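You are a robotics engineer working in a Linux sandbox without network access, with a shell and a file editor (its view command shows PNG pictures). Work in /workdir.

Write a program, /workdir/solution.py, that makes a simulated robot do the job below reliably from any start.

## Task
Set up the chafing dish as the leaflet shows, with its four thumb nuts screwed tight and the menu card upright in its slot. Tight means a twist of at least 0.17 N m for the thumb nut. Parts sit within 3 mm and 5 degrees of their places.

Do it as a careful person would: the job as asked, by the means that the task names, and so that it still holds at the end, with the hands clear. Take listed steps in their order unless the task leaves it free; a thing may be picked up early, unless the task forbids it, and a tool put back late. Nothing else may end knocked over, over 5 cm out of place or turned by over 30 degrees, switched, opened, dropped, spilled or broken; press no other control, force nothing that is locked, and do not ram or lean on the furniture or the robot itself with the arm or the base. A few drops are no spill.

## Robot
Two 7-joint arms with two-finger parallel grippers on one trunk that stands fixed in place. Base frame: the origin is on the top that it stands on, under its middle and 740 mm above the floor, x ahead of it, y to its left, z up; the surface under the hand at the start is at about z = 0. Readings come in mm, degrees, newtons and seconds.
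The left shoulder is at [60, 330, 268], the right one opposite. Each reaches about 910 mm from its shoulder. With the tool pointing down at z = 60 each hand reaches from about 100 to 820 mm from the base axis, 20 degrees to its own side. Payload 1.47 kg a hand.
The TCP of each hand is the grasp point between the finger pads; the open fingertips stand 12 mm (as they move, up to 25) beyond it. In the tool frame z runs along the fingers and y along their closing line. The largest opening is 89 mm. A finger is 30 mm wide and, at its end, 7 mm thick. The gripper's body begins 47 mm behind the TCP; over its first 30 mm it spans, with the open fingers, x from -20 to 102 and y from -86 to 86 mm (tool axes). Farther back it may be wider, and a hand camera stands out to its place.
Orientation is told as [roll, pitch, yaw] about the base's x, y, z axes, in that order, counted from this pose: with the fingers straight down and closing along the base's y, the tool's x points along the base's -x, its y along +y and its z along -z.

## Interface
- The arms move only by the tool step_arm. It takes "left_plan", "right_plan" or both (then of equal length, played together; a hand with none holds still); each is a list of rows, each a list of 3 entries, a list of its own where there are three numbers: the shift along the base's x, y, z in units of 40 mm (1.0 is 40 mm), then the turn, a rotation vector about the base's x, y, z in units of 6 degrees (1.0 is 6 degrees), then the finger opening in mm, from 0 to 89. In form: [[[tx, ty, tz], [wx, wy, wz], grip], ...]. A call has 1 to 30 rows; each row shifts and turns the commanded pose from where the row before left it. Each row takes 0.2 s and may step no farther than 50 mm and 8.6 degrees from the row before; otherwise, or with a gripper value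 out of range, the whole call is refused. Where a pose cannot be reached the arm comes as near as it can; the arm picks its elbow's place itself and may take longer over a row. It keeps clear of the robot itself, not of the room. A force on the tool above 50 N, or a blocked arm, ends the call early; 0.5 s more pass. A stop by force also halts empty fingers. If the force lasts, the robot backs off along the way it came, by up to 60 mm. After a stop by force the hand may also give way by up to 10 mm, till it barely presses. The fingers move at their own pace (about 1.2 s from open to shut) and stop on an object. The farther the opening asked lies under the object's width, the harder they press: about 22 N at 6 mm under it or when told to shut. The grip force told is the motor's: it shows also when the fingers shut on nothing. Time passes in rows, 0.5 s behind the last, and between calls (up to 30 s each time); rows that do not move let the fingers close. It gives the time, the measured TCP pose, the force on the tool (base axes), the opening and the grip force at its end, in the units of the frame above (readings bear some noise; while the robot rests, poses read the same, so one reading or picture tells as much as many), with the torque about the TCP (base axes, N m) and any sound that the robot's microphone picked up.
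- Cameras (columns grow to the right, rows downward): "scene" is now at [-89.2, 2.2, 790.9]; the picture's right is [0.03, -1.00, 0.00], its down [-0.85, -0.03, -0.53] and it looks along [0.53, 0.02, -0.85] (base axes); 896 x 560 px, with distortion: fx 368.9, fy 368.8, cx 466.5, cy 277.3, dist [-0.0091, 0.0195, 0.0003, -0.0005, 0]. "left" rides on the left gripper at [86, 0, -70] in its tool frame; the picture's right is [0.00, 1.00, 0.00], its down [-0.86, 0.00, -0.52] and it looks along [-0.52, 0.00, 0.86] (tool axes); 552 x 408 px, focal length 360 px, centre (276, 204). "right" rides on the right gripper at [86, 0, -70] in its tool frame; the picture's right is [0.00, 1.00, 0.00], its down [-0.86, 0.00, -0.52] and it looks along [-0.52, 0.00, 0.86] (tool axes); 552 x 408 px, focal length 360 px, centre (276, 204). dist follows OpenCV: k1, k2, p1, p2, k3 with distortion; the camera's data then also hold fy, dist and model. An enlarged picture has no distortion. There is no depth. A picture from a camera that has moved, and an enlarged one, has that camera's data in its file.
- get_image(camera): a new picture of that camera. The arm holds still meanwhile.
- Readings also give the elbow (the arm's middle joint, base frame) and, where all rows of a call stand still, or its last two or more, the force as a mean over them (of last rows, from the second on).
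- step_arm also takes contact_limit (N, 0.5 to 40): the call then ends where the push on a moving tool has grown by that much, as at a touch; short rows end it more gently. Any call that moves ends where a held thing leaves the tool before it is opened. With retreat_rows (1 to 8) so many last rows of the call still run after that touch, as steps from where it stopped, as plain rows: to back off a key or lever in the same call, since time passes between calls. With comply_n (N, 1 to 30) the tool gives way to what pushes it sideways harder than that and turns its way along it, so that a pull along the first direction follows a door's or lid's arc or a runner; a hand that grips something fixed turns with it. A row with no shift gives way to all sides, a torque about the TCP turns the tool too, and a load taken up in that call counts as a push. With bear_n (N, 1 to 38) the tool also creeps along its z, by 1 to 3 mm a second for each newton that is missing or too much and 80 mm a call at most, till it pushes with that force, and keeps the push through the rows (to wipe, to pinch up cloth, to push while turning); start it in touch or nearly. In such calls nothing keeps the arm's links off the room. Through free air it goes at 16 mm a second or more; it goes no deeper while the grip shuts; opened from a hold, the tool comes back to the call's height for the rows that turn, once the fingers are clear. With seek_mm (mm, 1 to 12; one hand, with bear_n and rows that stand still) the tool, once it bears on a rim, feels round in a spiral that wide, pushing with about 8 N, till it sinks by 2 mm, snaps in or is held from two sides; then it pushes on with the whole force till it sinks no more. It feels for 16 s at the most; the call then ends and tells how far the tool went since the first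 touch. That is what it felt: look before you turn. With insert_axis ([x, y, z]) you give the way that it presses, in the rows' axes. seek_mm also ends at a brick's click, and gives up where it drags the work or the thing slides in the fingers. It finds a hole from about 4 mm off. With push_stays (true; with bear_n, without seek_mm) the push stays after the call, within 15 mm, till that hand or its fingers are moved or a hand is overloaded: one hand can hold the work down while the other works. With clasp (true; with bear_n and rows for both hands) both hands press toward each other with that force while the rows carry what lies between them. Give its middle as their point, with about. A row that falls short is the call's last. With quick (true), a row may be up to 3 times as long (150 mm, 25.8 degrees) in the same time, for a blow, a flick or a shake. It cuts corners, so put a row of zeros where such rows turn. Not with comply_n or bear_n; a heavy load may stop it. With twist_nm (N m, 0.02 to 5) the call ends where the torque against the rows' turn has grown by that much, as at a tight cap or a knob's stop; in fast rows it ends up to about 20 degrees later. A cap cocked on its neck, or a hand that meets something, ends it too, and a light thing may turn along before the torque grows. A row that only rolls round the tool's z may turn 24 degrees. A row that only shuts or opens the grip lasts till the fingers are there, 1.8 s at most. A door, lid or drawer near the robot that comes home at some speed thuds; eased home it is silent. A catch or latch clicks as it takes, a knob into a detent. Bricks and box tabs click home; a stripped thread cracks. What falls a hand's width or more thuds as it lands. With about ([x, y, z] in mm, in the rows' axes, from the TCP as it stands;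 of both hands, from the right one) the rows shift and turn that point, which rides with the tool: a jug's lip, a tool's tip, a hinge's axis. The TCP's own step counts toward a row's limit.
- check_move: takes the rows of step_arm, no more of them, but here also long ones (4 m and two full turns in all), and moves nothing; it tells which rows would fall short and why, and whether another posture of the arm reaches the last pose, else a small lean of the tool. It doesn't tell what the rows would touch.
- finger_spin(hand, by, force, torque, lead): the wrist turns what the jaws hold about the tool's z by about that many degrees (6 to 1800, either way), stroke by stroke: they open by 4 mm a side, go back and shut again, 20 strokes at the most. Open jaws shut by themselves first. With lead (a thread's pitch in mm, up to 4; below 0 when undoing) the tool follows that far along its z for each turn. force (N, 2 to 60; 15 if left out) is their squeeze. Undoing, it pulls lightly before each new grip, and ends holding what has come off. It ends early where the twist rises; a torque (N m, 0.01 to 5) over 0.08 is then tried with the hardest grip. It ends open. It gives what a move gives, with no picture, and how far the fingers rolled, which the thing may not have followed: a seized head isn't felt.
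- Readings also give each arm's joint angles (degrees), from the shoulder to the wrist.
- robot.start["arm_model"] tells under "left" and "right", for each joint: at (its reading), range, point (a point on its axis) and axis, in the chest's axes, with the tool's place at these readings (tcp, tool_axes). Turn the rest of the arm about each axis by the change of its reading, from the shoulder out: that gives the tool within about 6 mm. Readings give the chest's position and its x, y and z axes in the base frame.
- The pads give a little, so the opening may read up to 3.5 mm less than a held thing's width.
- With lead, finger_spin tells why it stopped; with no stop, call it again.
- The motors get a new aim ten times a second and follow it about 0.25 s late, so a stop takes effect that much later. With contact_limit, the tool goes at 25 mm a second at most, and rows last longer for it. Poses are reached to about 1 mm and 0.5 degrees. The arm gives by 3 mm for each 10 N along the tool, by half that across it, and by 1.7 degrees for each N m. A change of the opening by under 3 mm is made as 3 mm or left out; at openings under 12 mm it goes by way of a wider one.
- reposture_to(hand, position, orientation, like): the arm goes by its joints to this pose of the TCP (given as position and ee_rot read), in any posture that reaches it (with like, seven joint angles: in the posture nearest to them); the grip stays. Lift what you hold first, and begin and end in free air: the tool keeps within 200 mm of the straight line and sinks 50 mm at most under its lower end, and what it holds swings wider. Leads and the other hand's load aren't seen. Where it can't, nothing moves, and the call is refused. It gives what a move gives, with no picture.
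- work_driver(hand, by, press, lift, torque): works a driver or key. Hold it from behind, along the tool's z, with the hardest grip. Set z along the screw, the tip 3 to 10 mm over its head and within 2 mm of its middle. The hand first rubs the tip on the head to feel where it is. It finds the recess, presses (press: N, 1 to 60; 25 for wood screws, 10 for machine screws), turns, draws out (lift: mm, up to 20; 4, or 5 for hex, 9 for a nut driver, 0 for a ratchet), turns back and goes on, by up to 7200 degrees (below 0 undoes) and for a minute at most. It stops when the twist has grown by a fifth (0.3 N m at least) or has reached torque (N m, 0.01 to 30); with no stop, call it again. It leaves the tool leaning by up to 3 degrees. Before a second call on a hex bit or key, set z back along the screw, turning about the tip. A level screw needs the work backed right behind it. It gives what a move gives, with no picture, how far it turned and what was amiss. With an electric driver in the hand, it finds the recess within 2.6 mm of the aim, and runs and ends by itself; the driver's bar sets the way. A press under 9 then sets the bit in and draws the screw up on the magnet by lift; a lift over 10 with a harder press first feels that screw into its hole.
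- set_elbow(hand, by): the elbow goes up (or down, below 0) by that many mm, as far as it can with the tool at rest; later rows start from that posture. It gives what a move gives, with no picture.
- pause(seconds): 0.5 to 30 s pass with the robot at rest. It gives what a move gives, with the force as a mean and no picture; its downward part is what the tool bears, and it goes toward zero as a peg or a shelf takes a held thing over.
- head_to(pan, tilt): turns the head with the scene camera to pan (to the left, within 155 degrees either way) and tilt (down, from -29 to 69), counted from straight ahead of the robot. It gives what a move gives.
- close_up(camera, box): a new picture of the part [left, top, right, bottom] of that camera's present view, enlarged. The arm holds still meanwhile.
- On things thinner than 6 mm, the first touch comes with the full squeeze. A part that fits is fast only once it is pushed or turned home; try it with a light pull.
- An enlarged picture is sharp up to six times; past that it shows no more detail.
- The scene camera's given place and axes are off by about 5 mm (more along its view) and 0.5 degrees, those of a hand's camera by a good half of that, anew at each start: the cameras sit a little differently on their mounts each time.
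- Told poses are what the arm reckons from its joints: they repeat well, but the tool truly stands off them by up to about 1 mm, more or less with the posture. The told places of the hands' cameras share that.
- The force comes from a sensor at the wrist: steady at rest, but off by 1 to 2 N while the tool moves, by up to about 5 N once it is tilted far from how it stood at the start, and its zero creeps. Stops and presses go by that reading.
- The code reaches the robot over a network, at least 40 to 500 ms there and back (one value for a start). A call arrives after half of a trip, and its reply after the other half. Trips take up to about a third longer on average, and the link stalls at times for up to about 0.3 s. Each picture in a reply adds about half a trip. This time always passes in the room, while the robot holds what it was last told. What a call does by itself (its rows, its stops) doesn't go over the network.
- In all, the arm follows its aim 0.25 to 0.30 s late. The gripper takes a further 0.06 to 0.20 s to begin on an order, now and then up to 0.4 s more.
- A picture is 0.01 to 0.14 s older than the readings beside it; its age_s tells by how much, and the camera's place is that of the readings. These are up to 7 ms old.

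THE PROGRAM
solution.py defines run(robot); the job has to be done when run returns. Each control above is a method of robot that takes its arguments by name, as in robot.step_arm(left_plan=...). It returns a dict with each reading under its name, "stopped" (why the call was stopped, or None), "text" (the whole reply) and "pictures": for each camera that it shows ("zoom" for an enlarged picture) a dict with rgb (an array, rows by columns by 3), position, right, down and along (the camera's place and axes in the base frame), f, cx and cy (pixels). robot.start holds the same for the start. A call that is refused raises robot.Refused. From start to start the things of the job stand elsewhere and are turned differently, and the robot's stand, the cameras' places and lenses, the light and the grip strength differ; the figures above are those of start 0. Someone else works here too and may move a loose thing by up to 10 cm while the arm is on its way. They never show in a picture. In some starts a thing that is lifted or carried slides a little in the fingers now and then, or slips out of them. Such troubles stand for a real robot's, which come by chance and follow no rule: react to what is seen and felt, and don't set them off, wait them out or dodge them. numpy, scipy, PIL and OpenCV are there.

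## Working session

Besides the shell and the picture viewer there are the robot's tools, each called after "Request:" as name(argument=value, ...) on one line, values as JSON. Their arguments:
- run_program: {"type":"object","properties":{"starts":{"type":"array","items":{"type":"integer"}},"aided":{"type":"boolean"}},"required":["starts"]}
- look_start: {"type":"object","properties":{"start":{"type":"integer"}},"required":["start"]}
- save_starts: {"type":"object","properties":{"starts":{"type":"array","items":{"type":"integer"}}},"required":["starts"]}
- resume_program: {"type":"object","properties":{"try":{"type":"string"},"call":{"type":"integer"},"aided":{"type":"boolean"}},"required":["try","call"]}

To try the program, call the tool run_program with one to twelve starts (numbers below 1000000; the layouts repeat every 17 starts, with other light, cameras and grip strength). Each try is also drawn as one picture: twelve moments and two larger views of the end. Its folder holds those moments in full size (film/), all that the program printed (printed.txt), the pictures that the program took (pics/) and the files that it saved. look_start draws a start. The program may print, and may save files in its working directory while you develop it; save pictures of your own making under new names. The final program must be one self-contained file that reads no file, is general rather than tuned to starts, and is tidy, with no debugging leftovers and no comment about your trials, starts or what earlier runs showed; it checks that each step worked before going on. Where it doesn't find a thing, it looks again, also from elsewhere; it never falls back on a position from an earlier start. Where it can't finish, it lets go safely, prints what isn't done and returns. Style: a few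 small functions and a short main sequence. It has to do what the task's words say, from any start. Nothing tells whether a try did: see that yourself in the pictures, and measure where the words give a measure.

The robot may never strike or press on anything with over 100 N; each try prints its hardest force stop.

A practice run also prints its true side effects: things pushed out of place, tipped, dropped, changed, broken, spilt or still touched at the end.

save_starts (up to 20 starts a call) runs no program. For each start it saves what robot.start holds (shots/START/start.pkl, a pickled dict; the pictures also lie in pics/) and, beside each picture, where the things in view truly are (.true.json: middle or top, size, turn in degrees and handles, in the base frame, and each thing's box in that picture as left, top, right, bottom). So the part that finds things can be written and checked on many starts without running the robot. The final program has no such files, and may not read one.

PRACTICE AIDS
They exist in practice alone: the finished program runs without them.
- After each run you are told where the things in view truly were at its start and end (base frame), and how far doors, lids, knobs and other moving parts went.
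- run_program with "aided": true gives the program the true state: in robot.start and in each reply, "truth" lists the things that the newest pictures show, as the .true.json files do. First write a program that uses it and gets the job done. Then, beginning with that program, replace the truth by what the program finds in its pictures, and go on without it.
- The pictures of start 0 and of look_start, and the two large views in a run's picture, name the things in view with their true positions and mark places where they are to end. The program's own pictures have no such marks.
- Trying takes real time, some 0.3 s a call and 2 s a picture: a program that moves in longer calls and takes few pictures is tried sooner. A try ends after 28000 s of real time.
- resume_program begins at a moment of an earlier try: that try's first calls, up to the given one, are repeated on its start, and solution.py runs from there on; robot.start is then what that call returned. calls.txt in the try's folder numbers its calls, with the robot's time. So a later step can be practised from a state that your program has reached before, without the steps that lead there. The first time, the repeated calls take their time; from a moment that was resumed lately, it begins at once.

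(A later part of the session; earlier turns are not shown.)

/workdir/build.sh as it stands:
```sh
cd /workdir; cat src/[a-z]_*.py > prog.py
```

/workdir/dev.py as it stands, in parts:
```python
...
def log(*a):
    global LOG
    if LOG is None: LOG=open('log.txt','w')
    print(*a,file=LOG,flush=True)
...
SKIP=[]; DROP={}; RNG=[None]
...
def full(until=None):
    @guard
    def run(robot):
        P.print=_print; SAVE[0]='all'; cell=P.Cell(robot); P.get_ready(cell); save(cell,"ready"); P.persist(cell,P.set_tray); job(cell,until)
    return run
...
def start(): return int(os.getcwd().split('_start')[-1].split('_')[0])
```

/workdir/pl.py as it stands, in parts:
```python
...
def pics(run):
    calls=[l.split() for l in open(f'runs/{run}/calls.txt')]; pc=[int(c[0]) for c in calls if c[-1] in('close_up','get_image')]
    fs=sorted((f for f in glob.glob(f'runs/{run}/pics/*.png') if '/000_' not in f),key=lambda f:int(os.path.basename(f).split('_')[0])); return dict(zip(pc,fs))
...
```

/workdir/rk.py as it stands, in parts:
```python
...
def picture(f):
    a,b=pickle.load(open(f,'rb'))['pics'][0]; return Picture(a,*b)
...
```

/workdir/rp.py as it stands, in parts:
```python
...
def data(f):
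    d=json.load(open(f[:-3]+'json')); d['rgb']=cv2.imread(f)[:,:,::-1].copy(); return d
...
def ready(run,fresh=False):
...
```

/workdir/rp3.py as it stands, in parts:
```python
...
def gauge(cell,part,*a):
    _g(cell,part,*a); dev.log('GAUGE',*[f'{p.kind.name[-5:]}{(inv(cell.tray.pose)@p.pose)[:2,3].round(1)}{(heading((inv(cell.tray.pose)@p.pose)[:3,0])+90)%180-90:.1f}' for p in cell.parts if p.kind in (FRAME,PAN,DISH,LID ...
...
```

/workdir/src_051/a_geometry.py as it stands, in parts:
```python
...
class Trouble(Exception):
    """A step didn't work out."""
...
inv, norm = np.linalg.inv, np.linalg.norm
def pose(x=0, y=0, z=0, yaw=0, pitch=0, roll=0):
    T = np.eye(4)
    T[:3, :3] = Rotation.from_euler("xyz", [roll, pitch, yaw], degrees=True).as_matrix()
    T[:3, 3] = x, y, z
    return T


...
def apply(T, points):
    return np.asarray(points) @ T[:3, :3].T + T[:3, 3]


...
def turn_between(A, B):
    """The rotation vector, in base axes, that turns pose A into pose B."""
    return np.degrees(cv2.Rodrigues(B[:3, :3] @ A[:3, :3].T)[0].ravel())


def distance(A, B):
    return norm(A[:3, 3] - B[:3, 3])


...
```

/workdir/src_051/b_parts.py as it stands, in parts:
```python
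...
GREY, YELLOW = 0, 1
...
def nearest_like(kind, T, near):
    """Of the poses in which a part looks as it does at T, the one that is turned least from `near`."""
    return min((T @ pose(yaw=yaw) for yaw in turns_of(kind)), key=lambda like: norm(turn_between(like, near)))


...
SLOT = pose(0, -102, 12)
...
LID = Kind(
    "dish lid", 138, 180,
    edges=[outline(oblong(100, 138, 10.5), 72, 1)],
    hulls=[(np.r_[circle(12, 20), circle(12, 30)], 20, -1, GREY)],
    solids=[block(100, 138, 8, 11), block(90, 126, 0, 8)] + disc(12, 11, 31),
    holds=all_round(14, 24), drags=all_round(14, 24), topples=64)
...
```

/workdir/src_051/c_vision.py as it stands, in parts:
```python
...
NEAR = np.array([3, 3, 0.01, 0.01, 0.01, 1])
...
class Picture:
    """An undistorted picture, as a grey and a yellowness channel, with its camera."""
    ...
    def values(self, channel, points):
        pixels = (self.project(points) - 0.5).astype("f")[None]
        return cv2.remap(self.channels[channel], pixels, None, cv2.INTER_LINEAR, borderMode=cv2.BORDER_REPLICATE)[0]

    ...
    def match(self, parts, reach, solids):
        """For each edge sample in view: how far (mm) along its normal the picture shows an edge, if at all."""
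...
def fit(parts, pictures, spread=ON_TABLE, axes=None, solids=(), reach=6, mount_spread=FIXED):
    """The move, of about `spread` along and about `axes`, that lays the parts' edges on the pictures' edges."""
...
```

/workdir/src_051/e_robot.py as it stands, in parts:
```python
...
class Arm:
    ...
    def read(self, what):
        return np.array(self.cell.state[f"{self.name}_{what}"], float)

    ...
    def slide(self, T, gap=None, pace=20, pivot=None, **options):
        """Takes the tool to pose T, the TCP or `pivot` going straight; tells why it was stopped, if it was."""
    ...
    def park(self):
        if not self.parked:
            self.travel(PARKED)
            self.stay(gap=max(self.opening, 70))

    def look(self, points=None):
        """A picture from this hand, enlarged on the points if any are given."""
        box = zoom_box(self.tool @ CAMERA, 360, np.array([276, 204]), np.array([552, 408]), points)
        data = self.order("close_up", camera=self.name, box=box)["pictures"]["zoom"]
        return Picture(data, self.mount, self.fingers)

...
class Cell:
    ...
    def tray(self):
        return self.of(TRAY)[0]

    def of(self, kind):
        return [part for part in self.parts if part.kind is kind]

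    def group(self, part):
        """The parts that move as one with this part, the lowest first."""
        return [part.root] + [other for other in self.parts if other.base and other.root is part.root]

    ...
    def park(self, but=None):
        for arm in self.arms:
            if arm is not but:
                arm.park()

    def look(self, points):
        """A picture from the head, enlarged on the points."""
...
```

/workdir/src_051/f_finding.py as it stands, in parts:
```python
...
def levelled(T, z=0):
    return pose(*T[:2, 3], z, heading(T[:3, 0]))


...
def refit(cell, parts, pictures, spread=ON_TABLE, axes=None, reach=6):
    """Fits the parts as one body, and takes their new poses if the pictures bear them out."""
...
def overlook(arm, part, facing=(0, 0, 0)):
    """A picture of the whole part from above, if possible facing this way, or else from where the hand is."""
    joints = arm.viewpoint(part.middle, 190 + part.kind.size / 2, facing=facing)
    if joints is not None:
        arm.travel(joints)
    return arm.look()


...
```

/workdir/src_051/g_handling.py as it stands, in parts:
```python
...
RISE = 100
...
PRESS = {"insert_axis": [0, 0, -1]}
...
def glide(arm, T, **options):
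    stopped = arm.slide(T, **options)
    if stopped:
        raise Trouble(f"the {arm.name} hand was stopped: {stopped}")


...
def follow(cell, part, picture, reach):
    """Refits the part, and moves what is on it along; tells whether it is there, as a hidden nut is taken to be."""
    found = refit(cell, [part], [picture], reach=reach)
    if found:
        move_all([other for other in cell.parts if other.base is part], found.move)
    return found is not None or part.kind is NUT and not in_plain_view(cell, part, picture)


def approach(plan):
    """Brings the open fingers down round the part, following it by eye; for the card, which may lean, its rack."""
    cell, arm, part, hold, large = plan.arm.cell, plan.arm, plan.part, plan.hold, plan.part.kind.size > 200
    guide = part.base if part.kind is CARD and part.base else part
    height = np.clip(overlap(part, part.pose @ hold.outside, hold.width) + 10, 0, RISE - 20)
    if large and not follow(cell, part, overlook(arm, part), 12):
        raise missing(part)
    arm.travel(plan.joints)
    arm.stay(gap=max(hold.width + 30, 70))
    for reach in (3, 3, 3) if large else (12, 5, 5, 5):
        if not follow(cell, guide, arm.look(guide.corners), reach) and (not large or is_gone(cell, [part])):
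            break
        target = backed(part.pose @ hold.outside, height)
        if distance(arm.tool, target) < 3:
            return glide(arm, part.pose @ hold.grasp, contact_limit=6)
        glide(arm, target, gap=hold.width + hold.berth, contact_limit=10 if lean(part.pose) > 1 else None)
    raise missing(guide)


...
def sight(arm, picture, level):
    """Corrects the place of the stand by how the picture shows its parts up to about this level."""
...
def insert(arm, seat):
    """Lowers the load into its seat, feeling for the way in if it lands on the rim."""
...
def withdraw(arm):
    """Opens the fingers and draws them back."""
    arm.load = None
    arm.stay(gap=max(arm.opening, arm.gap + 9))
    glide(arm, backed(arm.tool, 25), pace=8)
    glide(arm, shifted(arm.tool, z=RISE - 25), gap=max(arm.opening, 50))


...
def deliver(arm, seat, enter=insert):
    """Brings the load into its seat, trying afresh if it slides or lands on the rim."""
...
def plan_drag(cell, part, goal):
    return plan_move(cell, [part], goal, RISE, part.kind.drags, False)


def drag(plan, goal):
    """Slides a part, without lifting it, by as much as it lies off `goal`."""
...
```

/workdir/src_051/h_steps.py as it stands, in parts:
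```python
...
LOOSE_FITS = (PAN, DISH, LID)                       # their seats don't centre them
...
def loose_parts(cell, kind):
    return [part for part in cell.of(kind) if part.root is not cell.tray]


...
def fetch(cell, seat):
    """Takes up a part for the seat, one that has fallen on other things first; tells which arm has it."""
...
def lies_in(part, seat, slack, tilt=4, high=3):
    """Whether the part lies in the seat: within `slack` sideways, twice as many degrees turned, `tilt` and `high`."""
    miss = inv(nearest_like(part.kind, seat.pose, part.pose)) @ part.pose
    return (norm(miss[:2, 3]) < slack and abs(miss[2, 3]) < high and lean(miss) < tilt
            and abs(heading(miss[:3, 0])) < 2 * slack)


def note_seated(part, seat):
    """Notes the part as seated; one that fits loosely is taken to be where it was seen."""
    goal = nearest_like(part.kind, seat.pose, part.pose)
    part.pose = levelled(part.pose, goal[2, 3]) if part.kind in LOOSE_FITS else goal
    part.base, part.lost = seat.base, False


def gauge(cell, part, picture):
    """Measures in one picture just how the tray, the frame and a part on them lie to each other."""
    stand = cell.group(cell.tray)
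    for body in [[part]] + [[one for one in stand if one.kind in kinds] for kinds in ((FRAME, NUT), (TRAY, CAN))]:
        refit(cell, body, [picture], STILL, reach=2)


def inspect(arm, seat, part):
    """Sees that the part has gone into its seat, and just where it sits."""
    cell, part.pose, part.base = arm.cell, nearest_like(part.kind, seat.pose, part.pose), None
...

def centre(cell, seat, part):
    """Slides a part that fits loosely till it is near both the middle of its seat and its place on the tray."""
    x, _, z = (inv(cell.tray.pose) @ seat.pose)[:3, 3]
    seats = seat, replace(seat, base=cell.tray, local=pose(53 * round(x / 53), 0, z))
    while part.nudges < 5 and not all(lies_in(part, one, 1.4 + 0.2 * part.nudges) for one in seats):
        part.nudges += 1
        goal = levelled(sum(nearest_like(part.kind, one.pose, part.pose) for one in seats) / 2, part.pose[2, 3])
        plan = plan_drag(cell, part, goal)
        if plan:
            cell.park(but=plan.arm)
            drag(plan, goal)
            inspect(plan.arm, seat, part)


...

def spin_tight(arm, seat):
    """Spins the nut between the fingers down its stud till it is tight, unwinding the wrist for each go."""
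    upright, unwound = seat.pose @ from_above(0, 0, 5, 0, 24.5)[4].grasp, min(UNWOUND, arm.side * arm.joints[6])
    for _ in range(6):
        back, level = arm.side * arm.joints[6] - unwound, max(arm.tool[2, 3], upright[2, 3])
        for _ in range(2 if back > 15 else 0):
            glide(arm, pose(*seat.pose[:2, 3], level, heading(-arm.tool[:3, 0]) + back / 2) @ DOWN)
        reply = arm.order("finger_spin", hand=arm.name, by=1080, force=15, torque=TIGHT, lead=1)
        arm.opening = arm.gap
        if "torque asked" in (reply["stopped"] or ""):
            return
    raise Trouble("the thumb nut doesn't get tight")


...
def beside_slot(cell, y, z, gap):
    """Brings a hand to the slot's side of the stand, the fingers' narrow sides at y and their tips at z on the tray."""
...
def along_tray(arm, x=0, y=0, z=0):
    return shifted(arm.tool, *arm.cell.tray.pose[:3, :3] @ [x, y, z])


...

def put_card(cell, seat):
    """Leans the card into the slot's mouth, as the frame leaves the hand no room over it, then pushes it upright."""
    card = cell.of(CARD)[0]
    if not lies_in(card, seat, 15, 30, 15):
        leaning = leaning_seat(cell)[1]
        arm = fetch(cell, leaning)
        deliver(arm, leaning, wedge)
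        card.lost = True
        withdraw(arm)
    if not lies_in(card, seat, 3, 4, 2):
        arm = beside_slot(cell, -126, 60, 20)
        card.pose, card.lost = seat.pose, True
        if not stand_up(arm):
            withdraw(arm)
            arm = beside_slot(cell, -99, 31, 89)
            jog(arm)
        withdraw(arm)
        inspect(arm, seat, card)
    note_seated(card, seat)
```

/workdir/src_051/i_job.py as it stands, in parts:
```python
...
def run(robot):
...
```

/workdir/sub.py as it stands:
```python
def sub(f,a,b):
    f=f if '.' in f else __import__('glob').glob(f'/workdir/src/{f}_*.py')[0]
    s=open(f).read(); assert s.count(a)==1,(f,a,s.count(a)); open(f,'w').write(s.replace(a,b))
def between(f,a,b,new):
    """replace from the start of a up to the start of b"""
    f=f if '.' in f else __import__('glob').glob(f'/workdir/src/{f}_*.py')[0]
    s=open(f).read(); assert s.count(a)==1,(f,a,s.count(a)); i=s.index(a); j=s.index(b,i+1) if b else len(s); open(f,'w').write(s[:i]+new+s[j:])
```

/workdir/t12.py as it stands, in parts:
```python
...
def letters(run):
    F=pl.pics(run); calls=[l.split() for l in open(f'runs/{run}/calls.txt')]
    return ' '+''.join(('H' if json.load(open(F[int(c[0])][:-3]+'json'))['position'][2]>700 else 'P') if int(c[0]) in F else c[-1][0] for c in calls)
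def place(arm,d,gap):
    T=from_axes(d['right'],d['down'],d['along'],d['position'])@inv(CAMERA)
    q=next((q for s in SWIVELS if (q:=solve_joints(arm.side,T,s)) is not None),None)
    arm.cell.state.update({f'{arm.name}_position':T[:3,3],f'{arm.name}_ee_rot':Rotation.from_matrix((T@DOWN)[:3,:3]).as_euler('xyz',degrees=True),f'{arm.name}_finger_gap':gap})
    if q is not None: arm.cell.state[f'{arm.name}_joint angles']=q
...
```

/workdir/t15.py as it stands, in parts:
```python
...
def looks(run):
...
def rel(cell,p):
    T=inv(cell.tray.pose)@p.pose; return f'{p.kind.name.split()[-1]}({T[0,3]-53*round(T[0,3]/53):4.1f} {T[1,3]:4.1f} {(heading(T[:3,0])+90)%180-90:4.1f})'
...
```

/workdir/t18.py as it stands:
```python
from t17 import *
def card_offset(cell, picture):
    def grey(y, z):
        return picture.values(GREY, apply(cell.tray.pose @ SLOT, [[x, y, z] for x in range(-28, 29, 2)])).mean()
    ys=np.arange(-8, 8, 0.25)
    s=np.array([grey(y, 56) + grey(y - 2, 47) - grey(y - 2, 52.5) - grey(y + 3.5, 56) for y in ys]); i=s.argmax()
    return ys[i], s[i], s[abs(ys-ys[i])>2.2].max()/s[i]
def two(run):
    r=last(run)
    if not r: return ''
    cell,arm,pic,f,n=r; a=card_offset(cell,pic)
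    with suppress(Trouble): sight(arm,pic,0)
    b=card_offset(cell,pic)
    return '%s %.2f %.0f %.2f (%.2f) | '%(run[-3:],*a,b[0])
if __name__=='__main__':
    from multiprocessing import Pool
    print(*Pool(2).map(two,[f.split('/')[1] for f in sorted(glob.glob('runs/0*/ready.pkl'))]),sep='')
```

View /workdir/v/a.png

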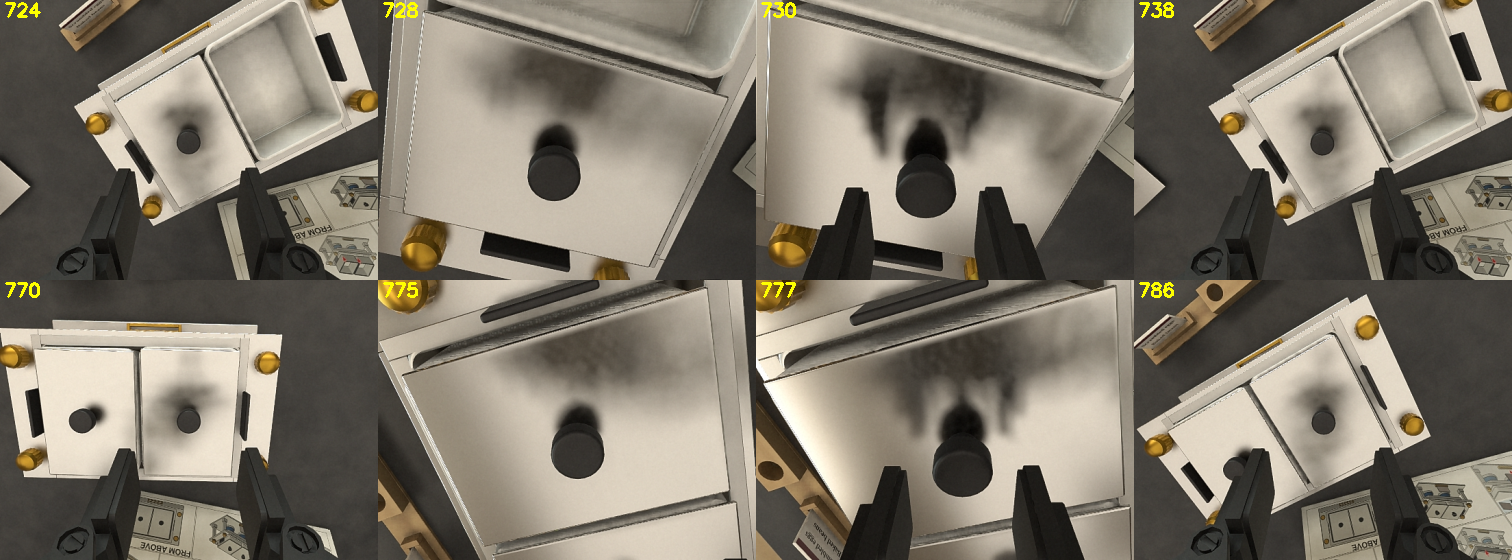

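```bash
cd /workdir && python - <<'E'
import re
s=open('t18.py').read()
a=s.index('def card_offset'); b=s.index('def two')
s=s[:a]+'''def card_offset(cell, picture):
    def contrast(angle):
        T = cell.tray.pose @ SLOT @ pose(z=6, roll=-angle)
        face, stripe, top, beyond = [picture.values(GREY, apply(T, [[x, y, z] for x in range(-28, 29, 2)])).mean()
                                     for y, z in ((-2, 41), (-2, 46.5), (0, 50), (3.5, 50))]
        return min(face, top) - max(stripe, beyond)
    ys=np.arange(-8, 8, 0.25)
    s=np.array([contrast(y) for y in ys]); i=s.argmax(); w=np.clip(s-0.5*s[i],0,None)
    return ys@w/w.sum(), s[i], s[abs(ys-ys[i])>2.6].max()/s[i]
'''+s[b:]
open('t18.py','w').write(s)
E
export OMP_NUM_THREADS=1; python t18.py
cat > t19.py <<'E'
"""the fits that guide each nudge"""
from t15 import *
def one(run):
    c0=rp.ready(run); F=pl.pics(run); L=letters(run); out=[]
    for n,cell,arm,part,pic,head in looks(run):
        with suppress(Trouble): sight(arm,pic,part.pose[2,3])
        refit(cell,[part],[pic],NEAR,reach=3); gauge(cell,part,pic)
        m=re.match('PH[rs]+(P)s(P)s{5,}r',L[n:])
        if not m: continue
        keep=part.pose.copy(); line=f'{run[-3:]} {n} {rel(cell,part)}'
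        ds=[rp.data(F[n+m.start(i)]) for i in (1,2)]; place(arm,ds[0],70)
        qs=[fit(cell.group(cell.tray),[Picture(ds[0],a.mount,arm.fingers)],NEAR,reach=4) for a in c0.arms]
        a=c0.arms[int(np.argmax([q.quality-0.03*norm(apply(q.move,keep[:3,3])-keep[:3,3]) for q in qs]))]; line+=' '+a.name[0]
        for reaches in ((12,5),(4,3)):
            part.pose=keep.copy(); line+=' |'
            for d,reach,gap in zip(ds,reaches,(70,38 if part.kind is LID else 18)):
                place(arm,d,gap); f=refit(cell,[part],[Picture(d,a.mount,arm.fingers)],reach=reach)
                line+=' q%.2f(%4.1f %4.1f %4.1f)'%(f.quality if f else 0,*((part.pose-keep)[:3,3]@cell.tray.pose[:3,:2]),turn_between(keep,part.pose)[2])
        part.pose=keep; out.append(line)
    return '\n'.join(out)
if __name__=='__main__':
    from multiprocessing import Pool
    print(*Pool(2).map(one,[f.split('/')[1] for f in sorted(glob.glob('runs/051*/ready.pkl'))]),sep='\n')
E
python t19.py
```

```text
225 -0.13 119 0.63 (0.00) | 226 0.66 65 0.37 (0.67) | 227 -1.28 78 0.79 (-1.37) | 228 3.51 86 0.63 (3.54) | 229 0.07 84 0.49 (0.07) | 233 -0.01 134 0.41 (0.11) | 234 0.09 74 0.37 (0.08) | 235 0.16 136 0.36 (0.16) | 248 -1.23 62 0.89 (-1.23) | 250 -0.07 80 0.83 (-0.11) | 251 0.22 123 0.30 (0.22) | 252 -1.21 96 0.68 (-1.27) | 254 0.24 123 0.49 (0.27) | 255 -0.71 65 0.66 (-0.77) | 257 0.09 108 0.47 (0.09) | 258 0.15 109 0.48 (0.17) | 259 -0.60 127 0.44 (-0.62) | 260 -0.81 120 0.55 (-0.82) | 261 -0.43 123 0.49 (-0.43) | 262 0.66 96 0.28 (0.69) | 263 -1.09 63 0.77 (-1.10) | 265 0.59 84 0.45 (0.59) | 266 0.62 90 0.41 (0.56) | 267 0.24 92 0.49 (0.24) | 269 0.24 100 0.34 (0.15) | 271 2.69 83 0.87 (2.66) | 272 -0.77 104 0.42 (-0.76) | 273 -0.29 105 0.57 (-0.30) | 274 0.59 80 0.53 (0.60) | 275 0.13 104 0.35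 (0.12) | 276 0.33 96 0.42 (0.33) | 277 0.05 124 0.59 (0.07) | 278 5.23 98 0.52 (5.21) | 279 -0.79 109 0.68 (-0.79) | 280 -0.09 142 0.34 (-0.08) | 281 0.23 114 0.28 (0.22) | 
271 552 dish(-0.8  1.3  0.2) l | q0.58( 0.5 -0.5  0.0) q0.71( 0.8  0.7  0.1) | q0.58( 0.5 -0.5  0.0) q0.71( 0.8  0.7  0.1)
271 598 lid(-1.5  0.2  0.6) r | q0.87(-0.7  0.1  0.8) q0.83(-1.0  0.6 -0.2) | q0.87(-0.7  0.1  0.8) q0.83(-1.0  0.6 -0.2)
271 651 lid( 0.3 -0.5 -0.4) r | q0.86(-0.6  0.2 -0.7) q0.93(-0.4  0.3  0.5) | q0.86(-0.6  0.2 -0.7) q0.93(-0.4  0.3  0.5)
272 629 dish(-0.3  1.3  0.5) r | q0.71( 0.7  0.7 -0.1) q0.77( 1.1  1.2  0.3) | q0.71( 0.7  0.7 -0.1) q0.77( 1.1  1.2  0.3)
273 641 dish(-2.0 -2.3  0.6) r | q0.69(-2.3 -4.8 -0.8) q0.72(-3.3 -0.8 -0.2) | q0.62(-2.2 -1.2 -0.7) q0.72(-3.3 -0.8 -0.2)
273 674 dish(-0.9  1.3  0.8) l | q0.68(-1.2  4.7 -0.1) q0.55(-1.1  5.7  0.2) | q0.64(-1.0  0.3 -0.4) q0.80(-1.0 -0.2  0.2)
273 724 lid(-1.3 -2.4  0.3) l | q0.95(-0.2  2.3 -0.3) q0.96( 0.1  2.7 -0.3) | q0.95(-0.2  2.3 -0.3) q0.96( 0.1  2.7 -0.3)
273 770 lid( 0.3 -0.5  0.4) l | q0.96(-2.1 -1.8 -0.5) q0.82(-2.1 -1.5 -0.7) | q0.96(-2.1 -1.8 -0.5) q0.82(-2.1 -1.5 -0.7)

275 695 lid(-1.4  0.5 -0.0) r | q0.92(-0.7 -0.5  0.0) q0.89(-1.2  0.7  0.0) | q0.92(-0.7 -0.5  0.0) q0.89(-1.2  0.7  0.0)
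275 743 lid(-2.0 -0.3 -0.3) r | q0.84( 0.8  0.1 -0.4) q0.83(-0.1  0.3 -0.1) | q0.84( 0.8  0.1 -0.4) q0.83(-0.1  0.3 -0.1)
276 653 dish( 1.6  0.5  1.0) l | q0.68( 0.7 -0.2 -0.1) q0.77( 1.0  0.4  0.0) | q0.68( 0.7 -0.2 -0.1) q0.77( 1.0  0.4  0.0)
276 697 lid(-0.0 -1.8  0.5) r | q0.91( 0.3  0.0 -0.1) q0.88( 0.2 -0.3 -0.1) | q0.91( 0.3  0.0 -0.1) q0.88( 0.2 -0.3 -0.1)
277 592 lid(-0.1 -1.9  0.8) l | q0.76(-0.8 -1.0 -0.1) q0.83(-0.9 -1.5 -0.1) | q0.76(-0.8 -1.0 -0.1) q0.83(-0.9 -1.5 -0.1)
277 636 lid( 0.6 -1.4  0.4) l | q0.87( 0.0  0.1 -0.1) q0.79(-0.2  0.2 -0.3) | q0.87( 0.0  0.1 -0.1) q0.79(-0.2  0.2 -0.3)
278 692 dish(-1.3  0.8 -0.4) l | q0.73( 0.8  0.4 -0.0) q0.73( 0.3  0.6  0.3) | q0.73( 0.8  0.4 -0.0) q0.73( 0.3  0.6  0.3)
279 627 lid( 0.0 -0.9 -0.4) l | q0.77(-1.0 -0.3 -0.0) q0.79(-2.0 -0.4  1.3) | q0.77(-1.0 -0.3 -0.0) q0.79(-2.0 -0.4  1.3)
280 604 lid( 0.7 -1.3 -0.2) r | q0.96(-0.6  0.1  0.0) q0.94(-0.1 -0.4  0.0) | q0.96(-0.6  0.1  0.0) q0.94(-0.1 -0.4  0.0)
280 649 lid(-1.1 -0.7 -0.3) r | q0.93(-0.4 -0.0  0.1) q0.95(-0.3 -0.3 -0.1) | q0.93(-0.4 -0.0  0.1) q0.95(-0.3 -0.3 -0.1)
281 567 dish( 1.4  2.4 -0.6) l | q0.63( 0.4  1.8  0.1) q0.73( 0.5 -0.2 -0.0) | q0.57( 0.4 -0.0  0.1) q0.73( 0.5 -0.2 -0.0)
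```

```bash
cd /workdir && python - <<'E'
s=open('t18.py').read()
a=s.index('def card_offset'); b=s.index('def two')
s=s[:a]+'''def card_offset(cell, picture):
    def grey(y):
        return picture.values(GREY, apply(cell.tray.pose @ SLOT, [[x, y, 56] for x in range(-28, 29, 2)])).mean()
    ys=np.arange(-7, 7, 0.25)
    s=np.array([grey(y + 1) - max(grey(y + more) for more in range(3, 10)) for y in ys]); i=s.argmax()
    return ys[i], s[i], s[abs(ys-ys[i])>2.2].max()/s[i]
'''+s[b:]
open('t18.py','w').write(s)
E
export OMP_NUM_THREADS=1; python t18.py;  sed -i 's/grey(y + 1) - max(grey(y + more) for more in range(3, 10))/grey(y + 1.5) - max(grey(y + 2.5 + more) for more in range(8))/' t18.py; python t18.py; sed -n '/^def refit/,/^def /p;/^def overlook/,/^def /p' src/f_finding.py src/c_vision.py; cat sub.py; cat devsol.py
```

```text
225 0.25 124 0.23 (0.25) | 226 0.25 114 0.58 (0.25) | 227 -0.25 114 0.87 (-0.25) | 228 1.25 99 1.00 (1.25) | 229 -0.25 118 0.76 (-0.25) | 233 -0.25 128 0.57 (0.00) | 234 -0.25 118 0.48 (-0.25) | 235 0.00 158 0.28 (0.00) | 248 0.00 111 0.80 (0.00) | 250 0.00 66 0.45 (-0.25) | 251 0.00 134 0.16 (0.00) | 252 -0.75 112 0.47 (-0.75) | 254 0.00 137 0.36 (0.00) | 255 0.00 88 0.54 (0.00) | 257 -0.25 142 0.39 (-0.25) | 258 0.00 118 0.17 (0.00) | 259 -1.00 130 0.12 (-1.00) | 260 -2.25 66 0.98 (-2.25) | 261 0.00 133 0.50 (0.00) | 262 0.50 99 0.19 (0.50) | 263 -0.50 105 0.64 (-0.50) | 265 0.25 93 0.28 (0.25) | 266 0.50 101 0.24 (0.50) | 267 -0.25 115 0.56 (-0.25) | 269 0.25 109 0.03 (0.25) | 271 4.00 104 0.69 (4.00) | 272 -1.00 135 0.51 (-1.00) | 273 0.00 122 0.35 (0.00) | 274 0.25 114 0.44 (0.25) | 275 0.00 131 0.28 (0.00) | 276 -0.25 136 0.35 (-0.25) | 277 -1.75 76 0.85 (-1.75) | 278 4.25 102 0.41 (4.25) | 279 0.00 138 0.42 (0.00) | 280 -0.25 158 0.32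 (-0.25) | 281 -0.25 144 0.32 (-0.25) | 
225 0.00 109 0.27 (0.00) | 226 0.25 77 0.70 (0.25) | 227 -3.00 92 0.97 (-3.00) | 228 0.75 85 0.95 (0.75) | 229 -0.50 99 0.82 (-0.50) | 233 -0.50 116 0.63 (-0.25) | 234 0.00 78 0.61 (0.00) | 235 -0.25 140 0.32 (-0.25) | 248 -0.25 100 0.76 (-0.25) | 250 0.00 53 0.47 (0.00) | 251 0.00 101 0.13 (0.00) | 252 -0.50 85 0.55 (-0.50) | 254 0.00 98 0.31 (0.00) | 255 0.25 56 0.55 (0.25) | 257 -0.25 111 0.46 (-0.25) | 258 -0.25 99 0.17 (-0.25) | 259 -1.00 95 0.16 (-1.00) | 260 -2.75 56 0.95 (-2.75) | 261 -0.50 124 0.54 (-0.50) | 262 0.50 62 0.30 (0.50) | 263 -0.25 79 0.81 (-0.25) | 265 0.25 69 0.38 (0.25) | 266 0.50 65 0.37 (0.50) | 267 0.00 83 0.70 (0.00) | 269 0.25 69 0.01 (0.25) | 271 4.25 81 0.87 (4.25) | 272 -0.75 116 0.51 (-0.75) | 273 -0.25 105 0.38 (-0.25) | 274 0.50 73 0.54 (0.50) | 275 0.25 84 0.34 (0.25) | 276 0.00 101 0.54 (0.00) | 277 -2.00 63 0.89 (-2.00) | 278 4.50 84 0.49 (4.50) | 279 -0.25 130 0.44 (-0.25) | 280 -0.50 132 0.24 (-0.50) | 281 -0.25 107 0.41 (-0.25) | 
def refit(cell, parts, pictures, spread=ON_TABLE, axes=None, reach=6):
    """Fits the parts as one body, and takes their new poses if the pictures bear them out."""
    solids = cell.solids(but=parts)
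    best = fit(parts, pictures, spread, axes, solids, 2.5)
    best = best_fit(best, parts, [EYE], 0.75, pictures, spread, axes, solids, reach)
    ring = [pose(*point) for point in circle(reach / 2.5, 0)[::6] if reach > 6]
    best = best_fit(best, parts, ring, 0.75, pictures, spread, axes, solids, 4)
    if not is_sure(parts[0].kind, best, 0.75):
        return None
    move_all(parts, best.move)
    return best


def lacking(cell, kinds=KIT):
def overlook(arm, part, facing=(0, 0, 0)):
    """A picture of the whole part from above, if possible facing this way, or else from where the hand is."""
    joints = arm.viewpoint(part.middle, 190 + part.kind.size / 2, facing=facing)
    if joints is not None:
        arm.travel(joints)
    return arm.look()


def relocate(cell, root, pictures):
def sub(f,a,b):
    f=f if '.' in f else __import__('glob').glob(f'/workdir/src/{f}_*.py')[0]
    s=open(f).read(); assert s.count(a)==1,(f,a,s.count(a)); open(f,'w').write(s.replace(a,b))
def between(f,a,b,new):
    """replace from the start of a up to the start of b"""
    f=f if '.' in f else __import__('glob').glob(f'/workdir/src/{f}_*.py')[0]
    s=open(f).read(); assert s.count(a)==1,(f,a,s.count(a)); i=s.index(a); j=s.index(b,i+1) if b else len(s); open(f,'w').write(s[:i]+new+s[j:])
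import sys; sys.path.insert(0,'/workdir')
import dev
def run(robot):
    dev.full()(robot)
```

```bash
cd /workdir && python - <<'E'
s=open('t18.py').read()
a=s.index('def card_offset'); b=s.index('def two')
s=s[:a]+'''def card_offset(cell, picture):
    ys, top = np.arange(-8, 8, 0.1), cell.tray.pose @ SLOT @ pose(0, 2, 56)
    grey = np.mean([picture.values(GREY, apply(top, [[x, y, 0] for y in ys])) for x in range(-28, 29, 2)], 0)
    fall = -gaussian_filter1d(np.log(grey + 15), 4, order=1)
    y=ys[(fall > 0.3 * fall.max()) & (np.gradient(fall) > 0)][-1]
    return y, 100*fall[ys==y][0]/fall.max(), fall[ys>y+1.8].max()/fall.max()
'''+s[b:]
open('t18.py','w').write(s)
E
export OMP_NUM_THREADS=1; python t18.py; sed -n 100,160p dev.py; sed -n 215,230p dev.py
```

```text
225 0.10 98 -0.00 (0.20) | 226 0.60 100 -0.00 (0.60) | 227 -0.20 99 -0.00 (-0.20) | 228 4.00 94 -0.00 (4.00) | 229 -0.30 100 -0.00 (-0.30) | 233 -0.20 99 -0.00 (-0.10) | 234 0.20 100 -0.00 (0.20) | 235 -0.10 99 -0.00 (-0.10) | 248 -0.20 100 -0.00 (-0.20) | 250 -0.00 99 0.00 (-0.00) | 251 0.10 99 0.01 (0.10) | 252 -0.30 100 -0.00 (-0.30) | 254 0.10 99 0.00 (0.20) | 255 0.50 100 0.00 (0.50) | 257 -0.20 99 -0.00 (-0.20) | 258 0.10 100 -0.00 (0.10) | 259 -0.70 99 -0.00 (-0.70) | 260 0.20 100 0.03 (0.20) | 261 -0.30 100 -0.00 (-0.30) | 262 0.80 100 0.01 (0.80) | 263 -0.00 100 -0.00 (-0.00) | 265 0.50 100 -0.00 (0.50) | 266 0.80 100 -0.00 (0.80) | 267 0.20 97 -0.00 (0.20) | 269 0.60 100 -0.00 (0.50) | 271 4.30 100 -0.00 (4.30) | 272 -0.60 100 -0.00 (-0.60) | 273 -0.10 100 -0.00 (-0.10) | 274 0.80 100 -0.00 (0.80) | 275 0.50 100 -0.00 (0.50) | 276 0.10 100 -0.00 (0.10) | 277 0.80 100 0.01 (0.80) | 278 4.60 99 -0.00 (4.60) | 279 -0.10 100 -0.00 (-0.10) | 280 -0.20 100 -0.00 (-0.20) | 281 -0.00 100 -0.00 (-0.00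) | 
    return run
def resume(robot):
    """loads the saved state whose time is that of robot.start"""
    import glob
    k=os.getcwd().split('_start')[-1].split('_')[0]
    best=None
    for f in sorted(glob.glob(f'/workdir/runs/*_start{k}/s/*.pkl'),reverse=True):
        st=pickle.load(open(f,'rb'))['state']
        e=sum(abs(np.array(st[h+'_joint angles'])-robot.start[h+'_joint angles']).sum() for h in P.SIDES)+abs(st['time']-robot.start['time'])*.2
        if best is None or e<best[0]: best=e,f
    log('resume',best); return load(robot,best[1])

_plan=P.plan_move
def plan_move(cell,parts,goal,*a,**k):
    t=time.time(); plan=_plan(cell,parts,goal,*a,**k)
    if plan: log('== PLAN',plan.part.kind.name,plan.arm.name,round(plan.cost),fmt(plan.hold.grasp@P.DOWN),plan.joints.round(),round(time.time()-t,1))
    else: log('== NO PLAN',parts[0].kind.name,fmt(goal),round(time.time()-t,1))
    return plan
P.plan_move=plan_move
_detect=P.detect
def detect(cell,group,picture,area,*a,**k):
    t=time.time(); r=_detect(cell,group,picture,area,*a,**k)
    log('   detect',group[0].kind.name,np.round(area),[fmt(T) for T in r[:4]],f'{time.time()-t:.1f}s')
    if SAVE[0]:
        os.makedirs('o',exist_ok=True)
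        for T in r: draw(picture.im,picture,[p.moved(T) for p in group],(0,255,0))
        cv2.imwrite(f'o/{picture.n:04d}.jpg',picture.im)
        if SAVE[0]=='all': pickle.dump(dict(parts=pack(group),others=pack(cell.parts),pics=[picture.args],a=(area,*a),k=k),open(f'o/{picture.n:04d}_detect.pkl','wb'))
    return r
P.detect=detect

def _print(*a): log('== PRINT',*a)
SKIP=[]; DROP={}; RNG=[None]
def short(kind): return kind.name.split()[-1]
def job(cell,until=None):
    RNG[0]=np.random.default_rng(int(abs(sum(cell.state['left_joint angles']))*1000+time.time())%99999); skipped=[]; last=None
    while True:
        seat=next((s for s in P.open_seats(cell) if short(s.kind) not in SKIP and not any(k is s.kind and P.distance(T,s.pose)<9 for k,T in skipped)),None)
        if not seat or seat.kind is until: break
        if seat.kind is not last: P.clear_hands(cell); save(cell,short(seat.kind)); last=seat.kind
        try: P.fill(cell,seat); log('== DONE',seat.kind.name,'call',N[0],'t',cell.state['time'])
        except P.Trouble as e:
            log('== FAILED',e); print('FAILED',e); save(cell,'failed')
            if not DROP or short(seat.kind) not in('can','nut','lid','card'): break
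            P.clear_hands(cell); skipped.append((seat.kind,seat.pose))
            bad=[p for p in cell.of(seat.kind) if p.lost] or P.loose_parts(cell,seat.kind)[:1]
            for p in bad:
                p.lost=False; p.kind=P.Kind('junk',p.kind.size,0,p.kind.edges,p.kind.solids,p.kind.hulls); KINDS['junk']=p.kind
    P.clear_hands(cell)
def full(until=None):
    @guard
    def run(robot):
        P.print=_print; SAVE[0]='all'; cell=P.Cell(robot); P.get_ready(cell); save(cell,"ready"); P.persist(cell,P.set_tray); job(cell,until)
    return run
def resumed(until=None):
    @guard
    def run(robot):
        P.print=_print; SAVE[0]='all'; job(resume(robot),until)
    return run

_carry=P.carry; DROPPED=[]
            for pic in pics: draw(pic.im,pic,[part],(0,0,255) if ok else (255,0,255),solids); cv2.imwrite(f'o/{pic.n:04d}.jpg',pic.im)
            pickle.dump(dict(parts=pack([before]),others=pack([p for p in arm.cell.parts if p is not part]),pics=[pic.args for pic in pics],a=([1.5,.3,5,2,6,2],),k=dict(axes=P.finger_axes(arm),reach=8),truth=truths(part.kind,pics)),open(f'o/{pics[0].n:04d}_load.pkl','wb'))
P.check_load=check_load

def nospin():
    """nuts are only set on their studs"""
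    P.spin_tight=lambda arm,seat:None; _inspect=P.inspect
    P.inspect=lambda arm,seat,part:_inspect(arm,P.Seat(P.NUT,seat.base,seat.local@P.pose(z=7),4,2) if part.kind is P.NUT else seat,part)
def start(): return int(os.getcwd().split('_start')[-1].split('_')[0])
```

```bash
cd /workdir && sed -n '/^def relocate/,$p' src/f_finding.py | sed -n '1,22p;/^def review/,/^def /p'; sed -n '/^def levelled/,/^def /p;/^def move_all/,/^def /p' src/*.py
```

```text
def relocate(cell, root, pictures):
    """Looks for a part, and all that is on it, that may have been moved along the table; tells whether it was found."""
    group = cell.group(root)
    upright = [part.moved(inv(root.pose)) for part in group]
    looks = FRAME if any(part.kind is FRAME for part in group) else root.kind
    for picture in pictures:
        for T in detect(cell, upright, picture, around(root.pose[:3, 3], 130), but=group):
            move_all(group, nearest_like(looks, T, root.pose) @ inv(root.pose))
            root.lost = False
            return True
    return False


def could_lie(cell, part, known):
    """Whether the part would rest on something at its pose, and isn't a known thing, the brass slot or mere print."""
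    room = Room(FURNITURE[:1] + cell.solids(but=[known]))
    if part.kind is NUT and (abs(apply(inv(cell.tray.pose @ SLOT), part.middle)) < [46, 9, 40]).all():
        return False
    return (room.clearance(np.array([frame[:3, 3] for frame, _ in part.solids] + [part.middle])) > 0
            and room.clearance(points_in(part.solids)) < 8
            and not any(covers(other, part.middle) for other in cell.parts if other.kind in EASELS)
            and all(norm(other.middle - part.middle) > 10 for other in cell.of(part.kind) if other is not known))
def review(cell):
    """Sees from the head whether things still are where they were, and finds those that aren't."""
    picture, mishap = overview(cell), any(part.lost for part in cell.parts)
    changed = differences(cell.before, picture)
    for part in sorted(cell.parts, key=lambda p: (bool(p.kind.holds), not p.lost, bool(p.base), -p.kind.size)):
        if part.lost or (mishap or part.root is not cell.tray) and looks_moved(cell, part, picture, changed):
            if not find(cell, part, picture) and part.lost:
                if part.kind is not NUT:
                    raise Trouble(f"the {part.kind.name} can't be found")
                cell.parts.remove(part)
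    if not mishap:
        cell.before = picture


def calibrate(arm):
def levelled(T, z=0):
    return pose(*T[:2, 3], z, heading(T[:3, 0]))


def move_all(parts, move):
def move_all(parts, move):
    for part in parts:
        part.pose = move @ part.pose


def detect(cell, group, picture, area, count=1, but=()):
```

```bash
cd /workdir && PYTHONPATH=. python - <<'E'
from sub import *
sub('h','''    """Measures in one picture just how the tray, the frame and a part on them lie to each other."""
    stand = cell.group(cell.tray)
''','''    """Measures in one picture just how the tray, the frame and a part on them lie to each other."""
    for other in cell.of(part.kind):
        before = other.pose
        if 90 < distance(before, part.pose) < 120 and refit(cell, [other], [picture], NEAR, reach=3):
            if distance(before, other.pose) > 1.5:  # it was jostled, and is centred anew
                other.base = None
    stand = cell.group(cell.tray)
''')
between('h','def centre(','def spin_tight','''def place_on_tray(cell, seat):
    """The seat of a part that fits loosely, as it would be with all the parts under it centred."""
    x, _, z = (inv(cell.tray.pose) @ seat.pose)[:3, 3]
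    return replace(seat, base=cell.tray, local=pose(53 * round(x / 53), 0, z))


def halfway(cell, seat):
    """The seat of a part that fits loosely, moved halfway to its place on the tray."""
    T = (seat.pose + nearest_like(seat.kind, place_on_tray(cell, seat).pose, seat.pose)) / 2
    return replace(seat, local=inv(seat.base.pose) @ levelled(T, T[2, 3]))


def centre(cell, seat, part):
    """Slides a part that fits loosely till it is near both the middle of its seat and its place on the tray."""
    seats = seat, place_on_tray(cell, seat)
    while part.nudges < 5 and not all(lies_in(part, one, 2 + 0.1 * part.nudges) for one in seats):
        part.nudges += 1
        goal = nearest_like(part.kind, halfway(cell, seat).pose, part.pose)
        plan = plan_drag(cell, part, goal)
        if plan:
            cell.park(but=plan.arm)
            drag(plan, goal)
            inspect(plan.arm, seat, part)


def put_part(cell, seat):
    part = next((part for part in loose_parts(cell, seat.kind) if lies_in(part, seat, 6, 2.5)), None)
    if not part:
        arm = fetch(cell, seat)
        part = arm.load
        deliver(arm, halfway(cell, seat) if part.kind in LOOSE_FITS else seat)
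        part.lost = True
        withdraw(arm)
        inspect(arm, seat, part)
    if part.kind in LOOSE_FITS:
        centre(cell, seat, part)
    note_seated(part, seat)


''')
sub('h','''def put_card(cell, seat):''','''def overhang(cell, picture):
    """How far toward the stand the card's top is off the slot, going by the last step from light to dark."""
    ys, edge = np.arange(-8, 8, 0.1), cell.tray.pose @ SLOT @ pose(0, 2, 56)
    grey = np.mean([picture.values(GREY, apply(edge, [[x, y, 0] for y in ys])) for x in range(-28, 29, 2)], 0)
    fall = -gaussian_filter1d(np.log(grey + 15), 4, order=1)
    return max(ys[(fall > fall.max() / 2) & (np.gradient(fall) > 0)], default=0)


def plumb(arm):
    """Strokes the card's top till the card leans on neither wall of its slot."""
    for _ in range(4):
        picture = arm.look()
        sight(arm, picture, 0)
        off = overhang(arm.cell, picture)
        if abs(off) < 2.2:
            return
        arm = beside_slot(arm.cell, off - 97, 75, 20)
        arm.slide(along_tray(arm, z=-12), pace=2, contact_limit=3)
        arm.slide(along_tray(arm, y=-off), pace=1, bear_n=3, **PRESS)
        glide(arm, along_tray(arm, z=RISE), pace=8)
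    raise Trouble("the menu card keeps leaning")


def put_card(cell, seat):''')
sub('h','''        inspect(arm, seat, card)
''','''        inspect(arm, seat, card)
        plumb(arm)
''')
sub('g','''    if large and not follow(cell, part, overlook(arm, part), 12):''','''    if large and not part.nudges and not follow(cell, part, overlook(arm, part), 12):''')
sub('g','''(3, 3, 3) if large else (12, 5, 5, 5)''','''(3, 3, 3) if large or part.nudges else (12, 5, 5, 5)''')
E
sh build.sh
cat > solution.py <<'E'
import sys; sys.path.insert(0,'/workdir')
import dev
from dev import P,log
_o=P.overhang
def overhang(cell,pic):
    r=_o(cell,pic); t=[a for a in pic.truth if 'card' in a['name']]
    log('== OVERHANG',round(r,1),t and P.apply(P.inv(cell.tray.pose),t[0]['centre']).round(1)); return r
P.overhang=overhang
_p=P.plumb
def plumb(arm):
    _p(arm)
    for d in (6,-6,6,-6):
        log('== TEST LEAN',d)
        arm=P.beside_slot(arm.cell,-99-max(d,0)/2,75,20)
        arm.slide(P.along_tray(arm,z=-12),pace=2,contact_limit=3)
        arm.slide(P.along_tray(arm,y=d),pace=1,bear_n=3,**P.PRESS)
        P.glide(arm,P.along_tray(arm,z=100),pace=8)
        _p(arm)
P.plumb=plumb
def run(robot):
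    dev.SKIP[:]=['can','leg','frame','nut','pan','dish','lid']
    dev.full()(robot)
E
```

```text
(no output)
```

Request:
run_program(starts=[271,273], aided=true)

```text
start 271: the program ran to its end; ended at 848 s after 491 calls; force stops 0; side effects: none; picture: runs/052_start271/film.png
truly, at the start (base frame, mm): burner tray middle [549.0, -81.0, 17.0], turned 140.0 degrees; square leg middle [789.0, -56.0, 66.0], turned 137.0 degrees; square leg middle [753.0, -22.0, 66.0], turned 137.0 degrees; square leg middle [716.0, 13.0, 66.0], turned 137.0 degrees; square leg middle [679.0, 47.0, 66.0], turned 137.0 degrees; fuel can middle [434.0, 281.0, 21.0], turned 145.0 degrees; fuel can middle [319.0, 341.0, 21.0], turned 140.0 degrees; pan frame middle [903.0, -270.0, 6.0], turned 133.0 degrees; water pan middle [710.0, -404.0, 35.0], turned 133.0 degrees; food dish middle [298.0, 32.0, 32.0], turned -131.0 degrees; dish lid middle [388.0, 115.0, 16.0], turned -135.0 degrees; food dish middle [122.0, 143.0, 32.0], turned -116.0 degrees; dish lid middle [237.0, 267.0, 16.0], turned -145.0 degrees; menu card middle [610.0, 111.0, 33.0], turned 137.0 degrees; thumb nut middle [533.0, 192.0, 10.0], turned 161.0 degrees; thumb nut middle [488.0, 219.0, 10.0], turned 156.0 degrees
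truly, at the end (base frame, mm): burner tray middle [547.0, -83.0, 17.0], turned 140.0 degrees; square leg middle [789.0, -56.0, 66.0], turned 137.0 degrees; square leg middle [753.0, -22.0, 66.0], turned 137.0 degrees; square leg middle [716.0, 13.0, 66.0], turned 137.0 degrees; square leg middle [679.0, 47.0, 66.0], turned 137.0 degrees; fuel can middle [434.0, 281.0, 21.0], turned 145.0 degrees; fuel can middle [319.0, 341.0, 21.0], turned 140.0 degrees; pan frame middle [903.0, -270.0, 6.0], turned 133.0 degrees; water pan middle [710.0, -404.0, 35.0], turned 133.0 degrees; food dish middle [298.0, 32.0, 32.0], turned -131.0 degrees; dish lid middle [388.0, 115.0, 16.0], turned -135.0 degrees; food dish middle [122.0, 143.0, 32.0], turned -116.0 degrees; dish lid middle [237.0, 267.0, 16.0], turned -145.0 degrees; menu card middle [605.0, -16.0, 40.0], turned 140.0 degrees; thumb nut middle [533.0, 192.0, 10.0], turned 161.0 degrees; thumb nut middle [488.0, 219.0, 10.0], turned 156.0 degrees
FAILED the menu card doesn't get into its place

start 273: the program ran to its end; ended at 1028 s after 678 calls; force stops 0; side effects: none; picture: runs/052_start273/film.png
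truly, at the start (base frame, mm): burner tray middle [567.0, 108.0, 17.0], turned 88.0 degrees; square leg middle [734.0, -37.0, 66.0], turned 95.0 degrees; square leg middle [730.0, 13.0, 66.0], turned 95.0 degrees; square leg middle [726.0, 63.0, 66.0], turned 95.0 degrees; square leg middle [722.0, 113.0, 66.0], turned 95.0 degrees; fuel can middle [759.0, 442.0, 21.0], turned 99.0 degrees; fuel can middle [719.0, 533.0, 21.0], turned 85.0 degrees; pan frame middle [691.0, -251.0, 6.0], turned 90.0 degrees; water pan middle [481.0, -203.0, 35.0], turned 89.0 degrees; food dish middle [474.0, 360.0, 32.0], turned -167.0 degrees; dish lid middle [606.0, 357.0, 16.0], turned -180.0 degrees; food dish middle [416.0, 528.0, 32.0], turned -175.0 degrees; dish lid middle [587.0, 541.0, 16.0], turned -169.0 degrees; menu card middle [714.0, 208.0, 33.0], turned 95.0 degrees; thumb nut middle [761.0, 310.0, 10.0], turned 80.0 degrees; thumb nut middle [686.0, 419.0, 10.0], turned 79.0 degrees
truly, at the end (base frame, mm): burner tray middle [512.0, 114.0, 17.0], turned 92.0 degrees; square leg middle [734.0, -37.0, 66.0], turned 95.0 degrees; square leg middle [730.0, 13.0, 66.0], turned 95.0 degrees; square leg middle [726.0, 63.0, 66.0], turned 95.0 degrees; square leg middle [722.0, 113.0, 66.0], turned 95.0 degrees; fuel can middle [759.0, 442.0, 21.0], turned 99.0 degrees; fuel can middle [719.0, 533.0, 21.0], turned 85.0 degrees; pan frame middle [691.0, -251.0, 6.0], turned 90.0 degrees; water pan middle [481.0, -203.0, 35.0], turned 89.0 degrees; food dish middle [474.0, 360.0, 32.0], turned -167.0 degrees; dish lid middle [606.0, 357.0, 16.0], turned -180.0 degrees; food dish middle [416.0, 528.0, 32.0], turned -175.0 degrees; dish lid middle [587.0, 541.0,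 16.0], turned -169.0 degrees; menu card middle [601.0, 117.0, 40.0], turned 92.0 degrees; thumb nut middle [761.0, 310.0, 10.0], turned 80.0 degrees; thumb nut middle [686.0, 419.0, 10.0], turned 79.0 degrees
FAILED the menu card doesn't get into its place
```

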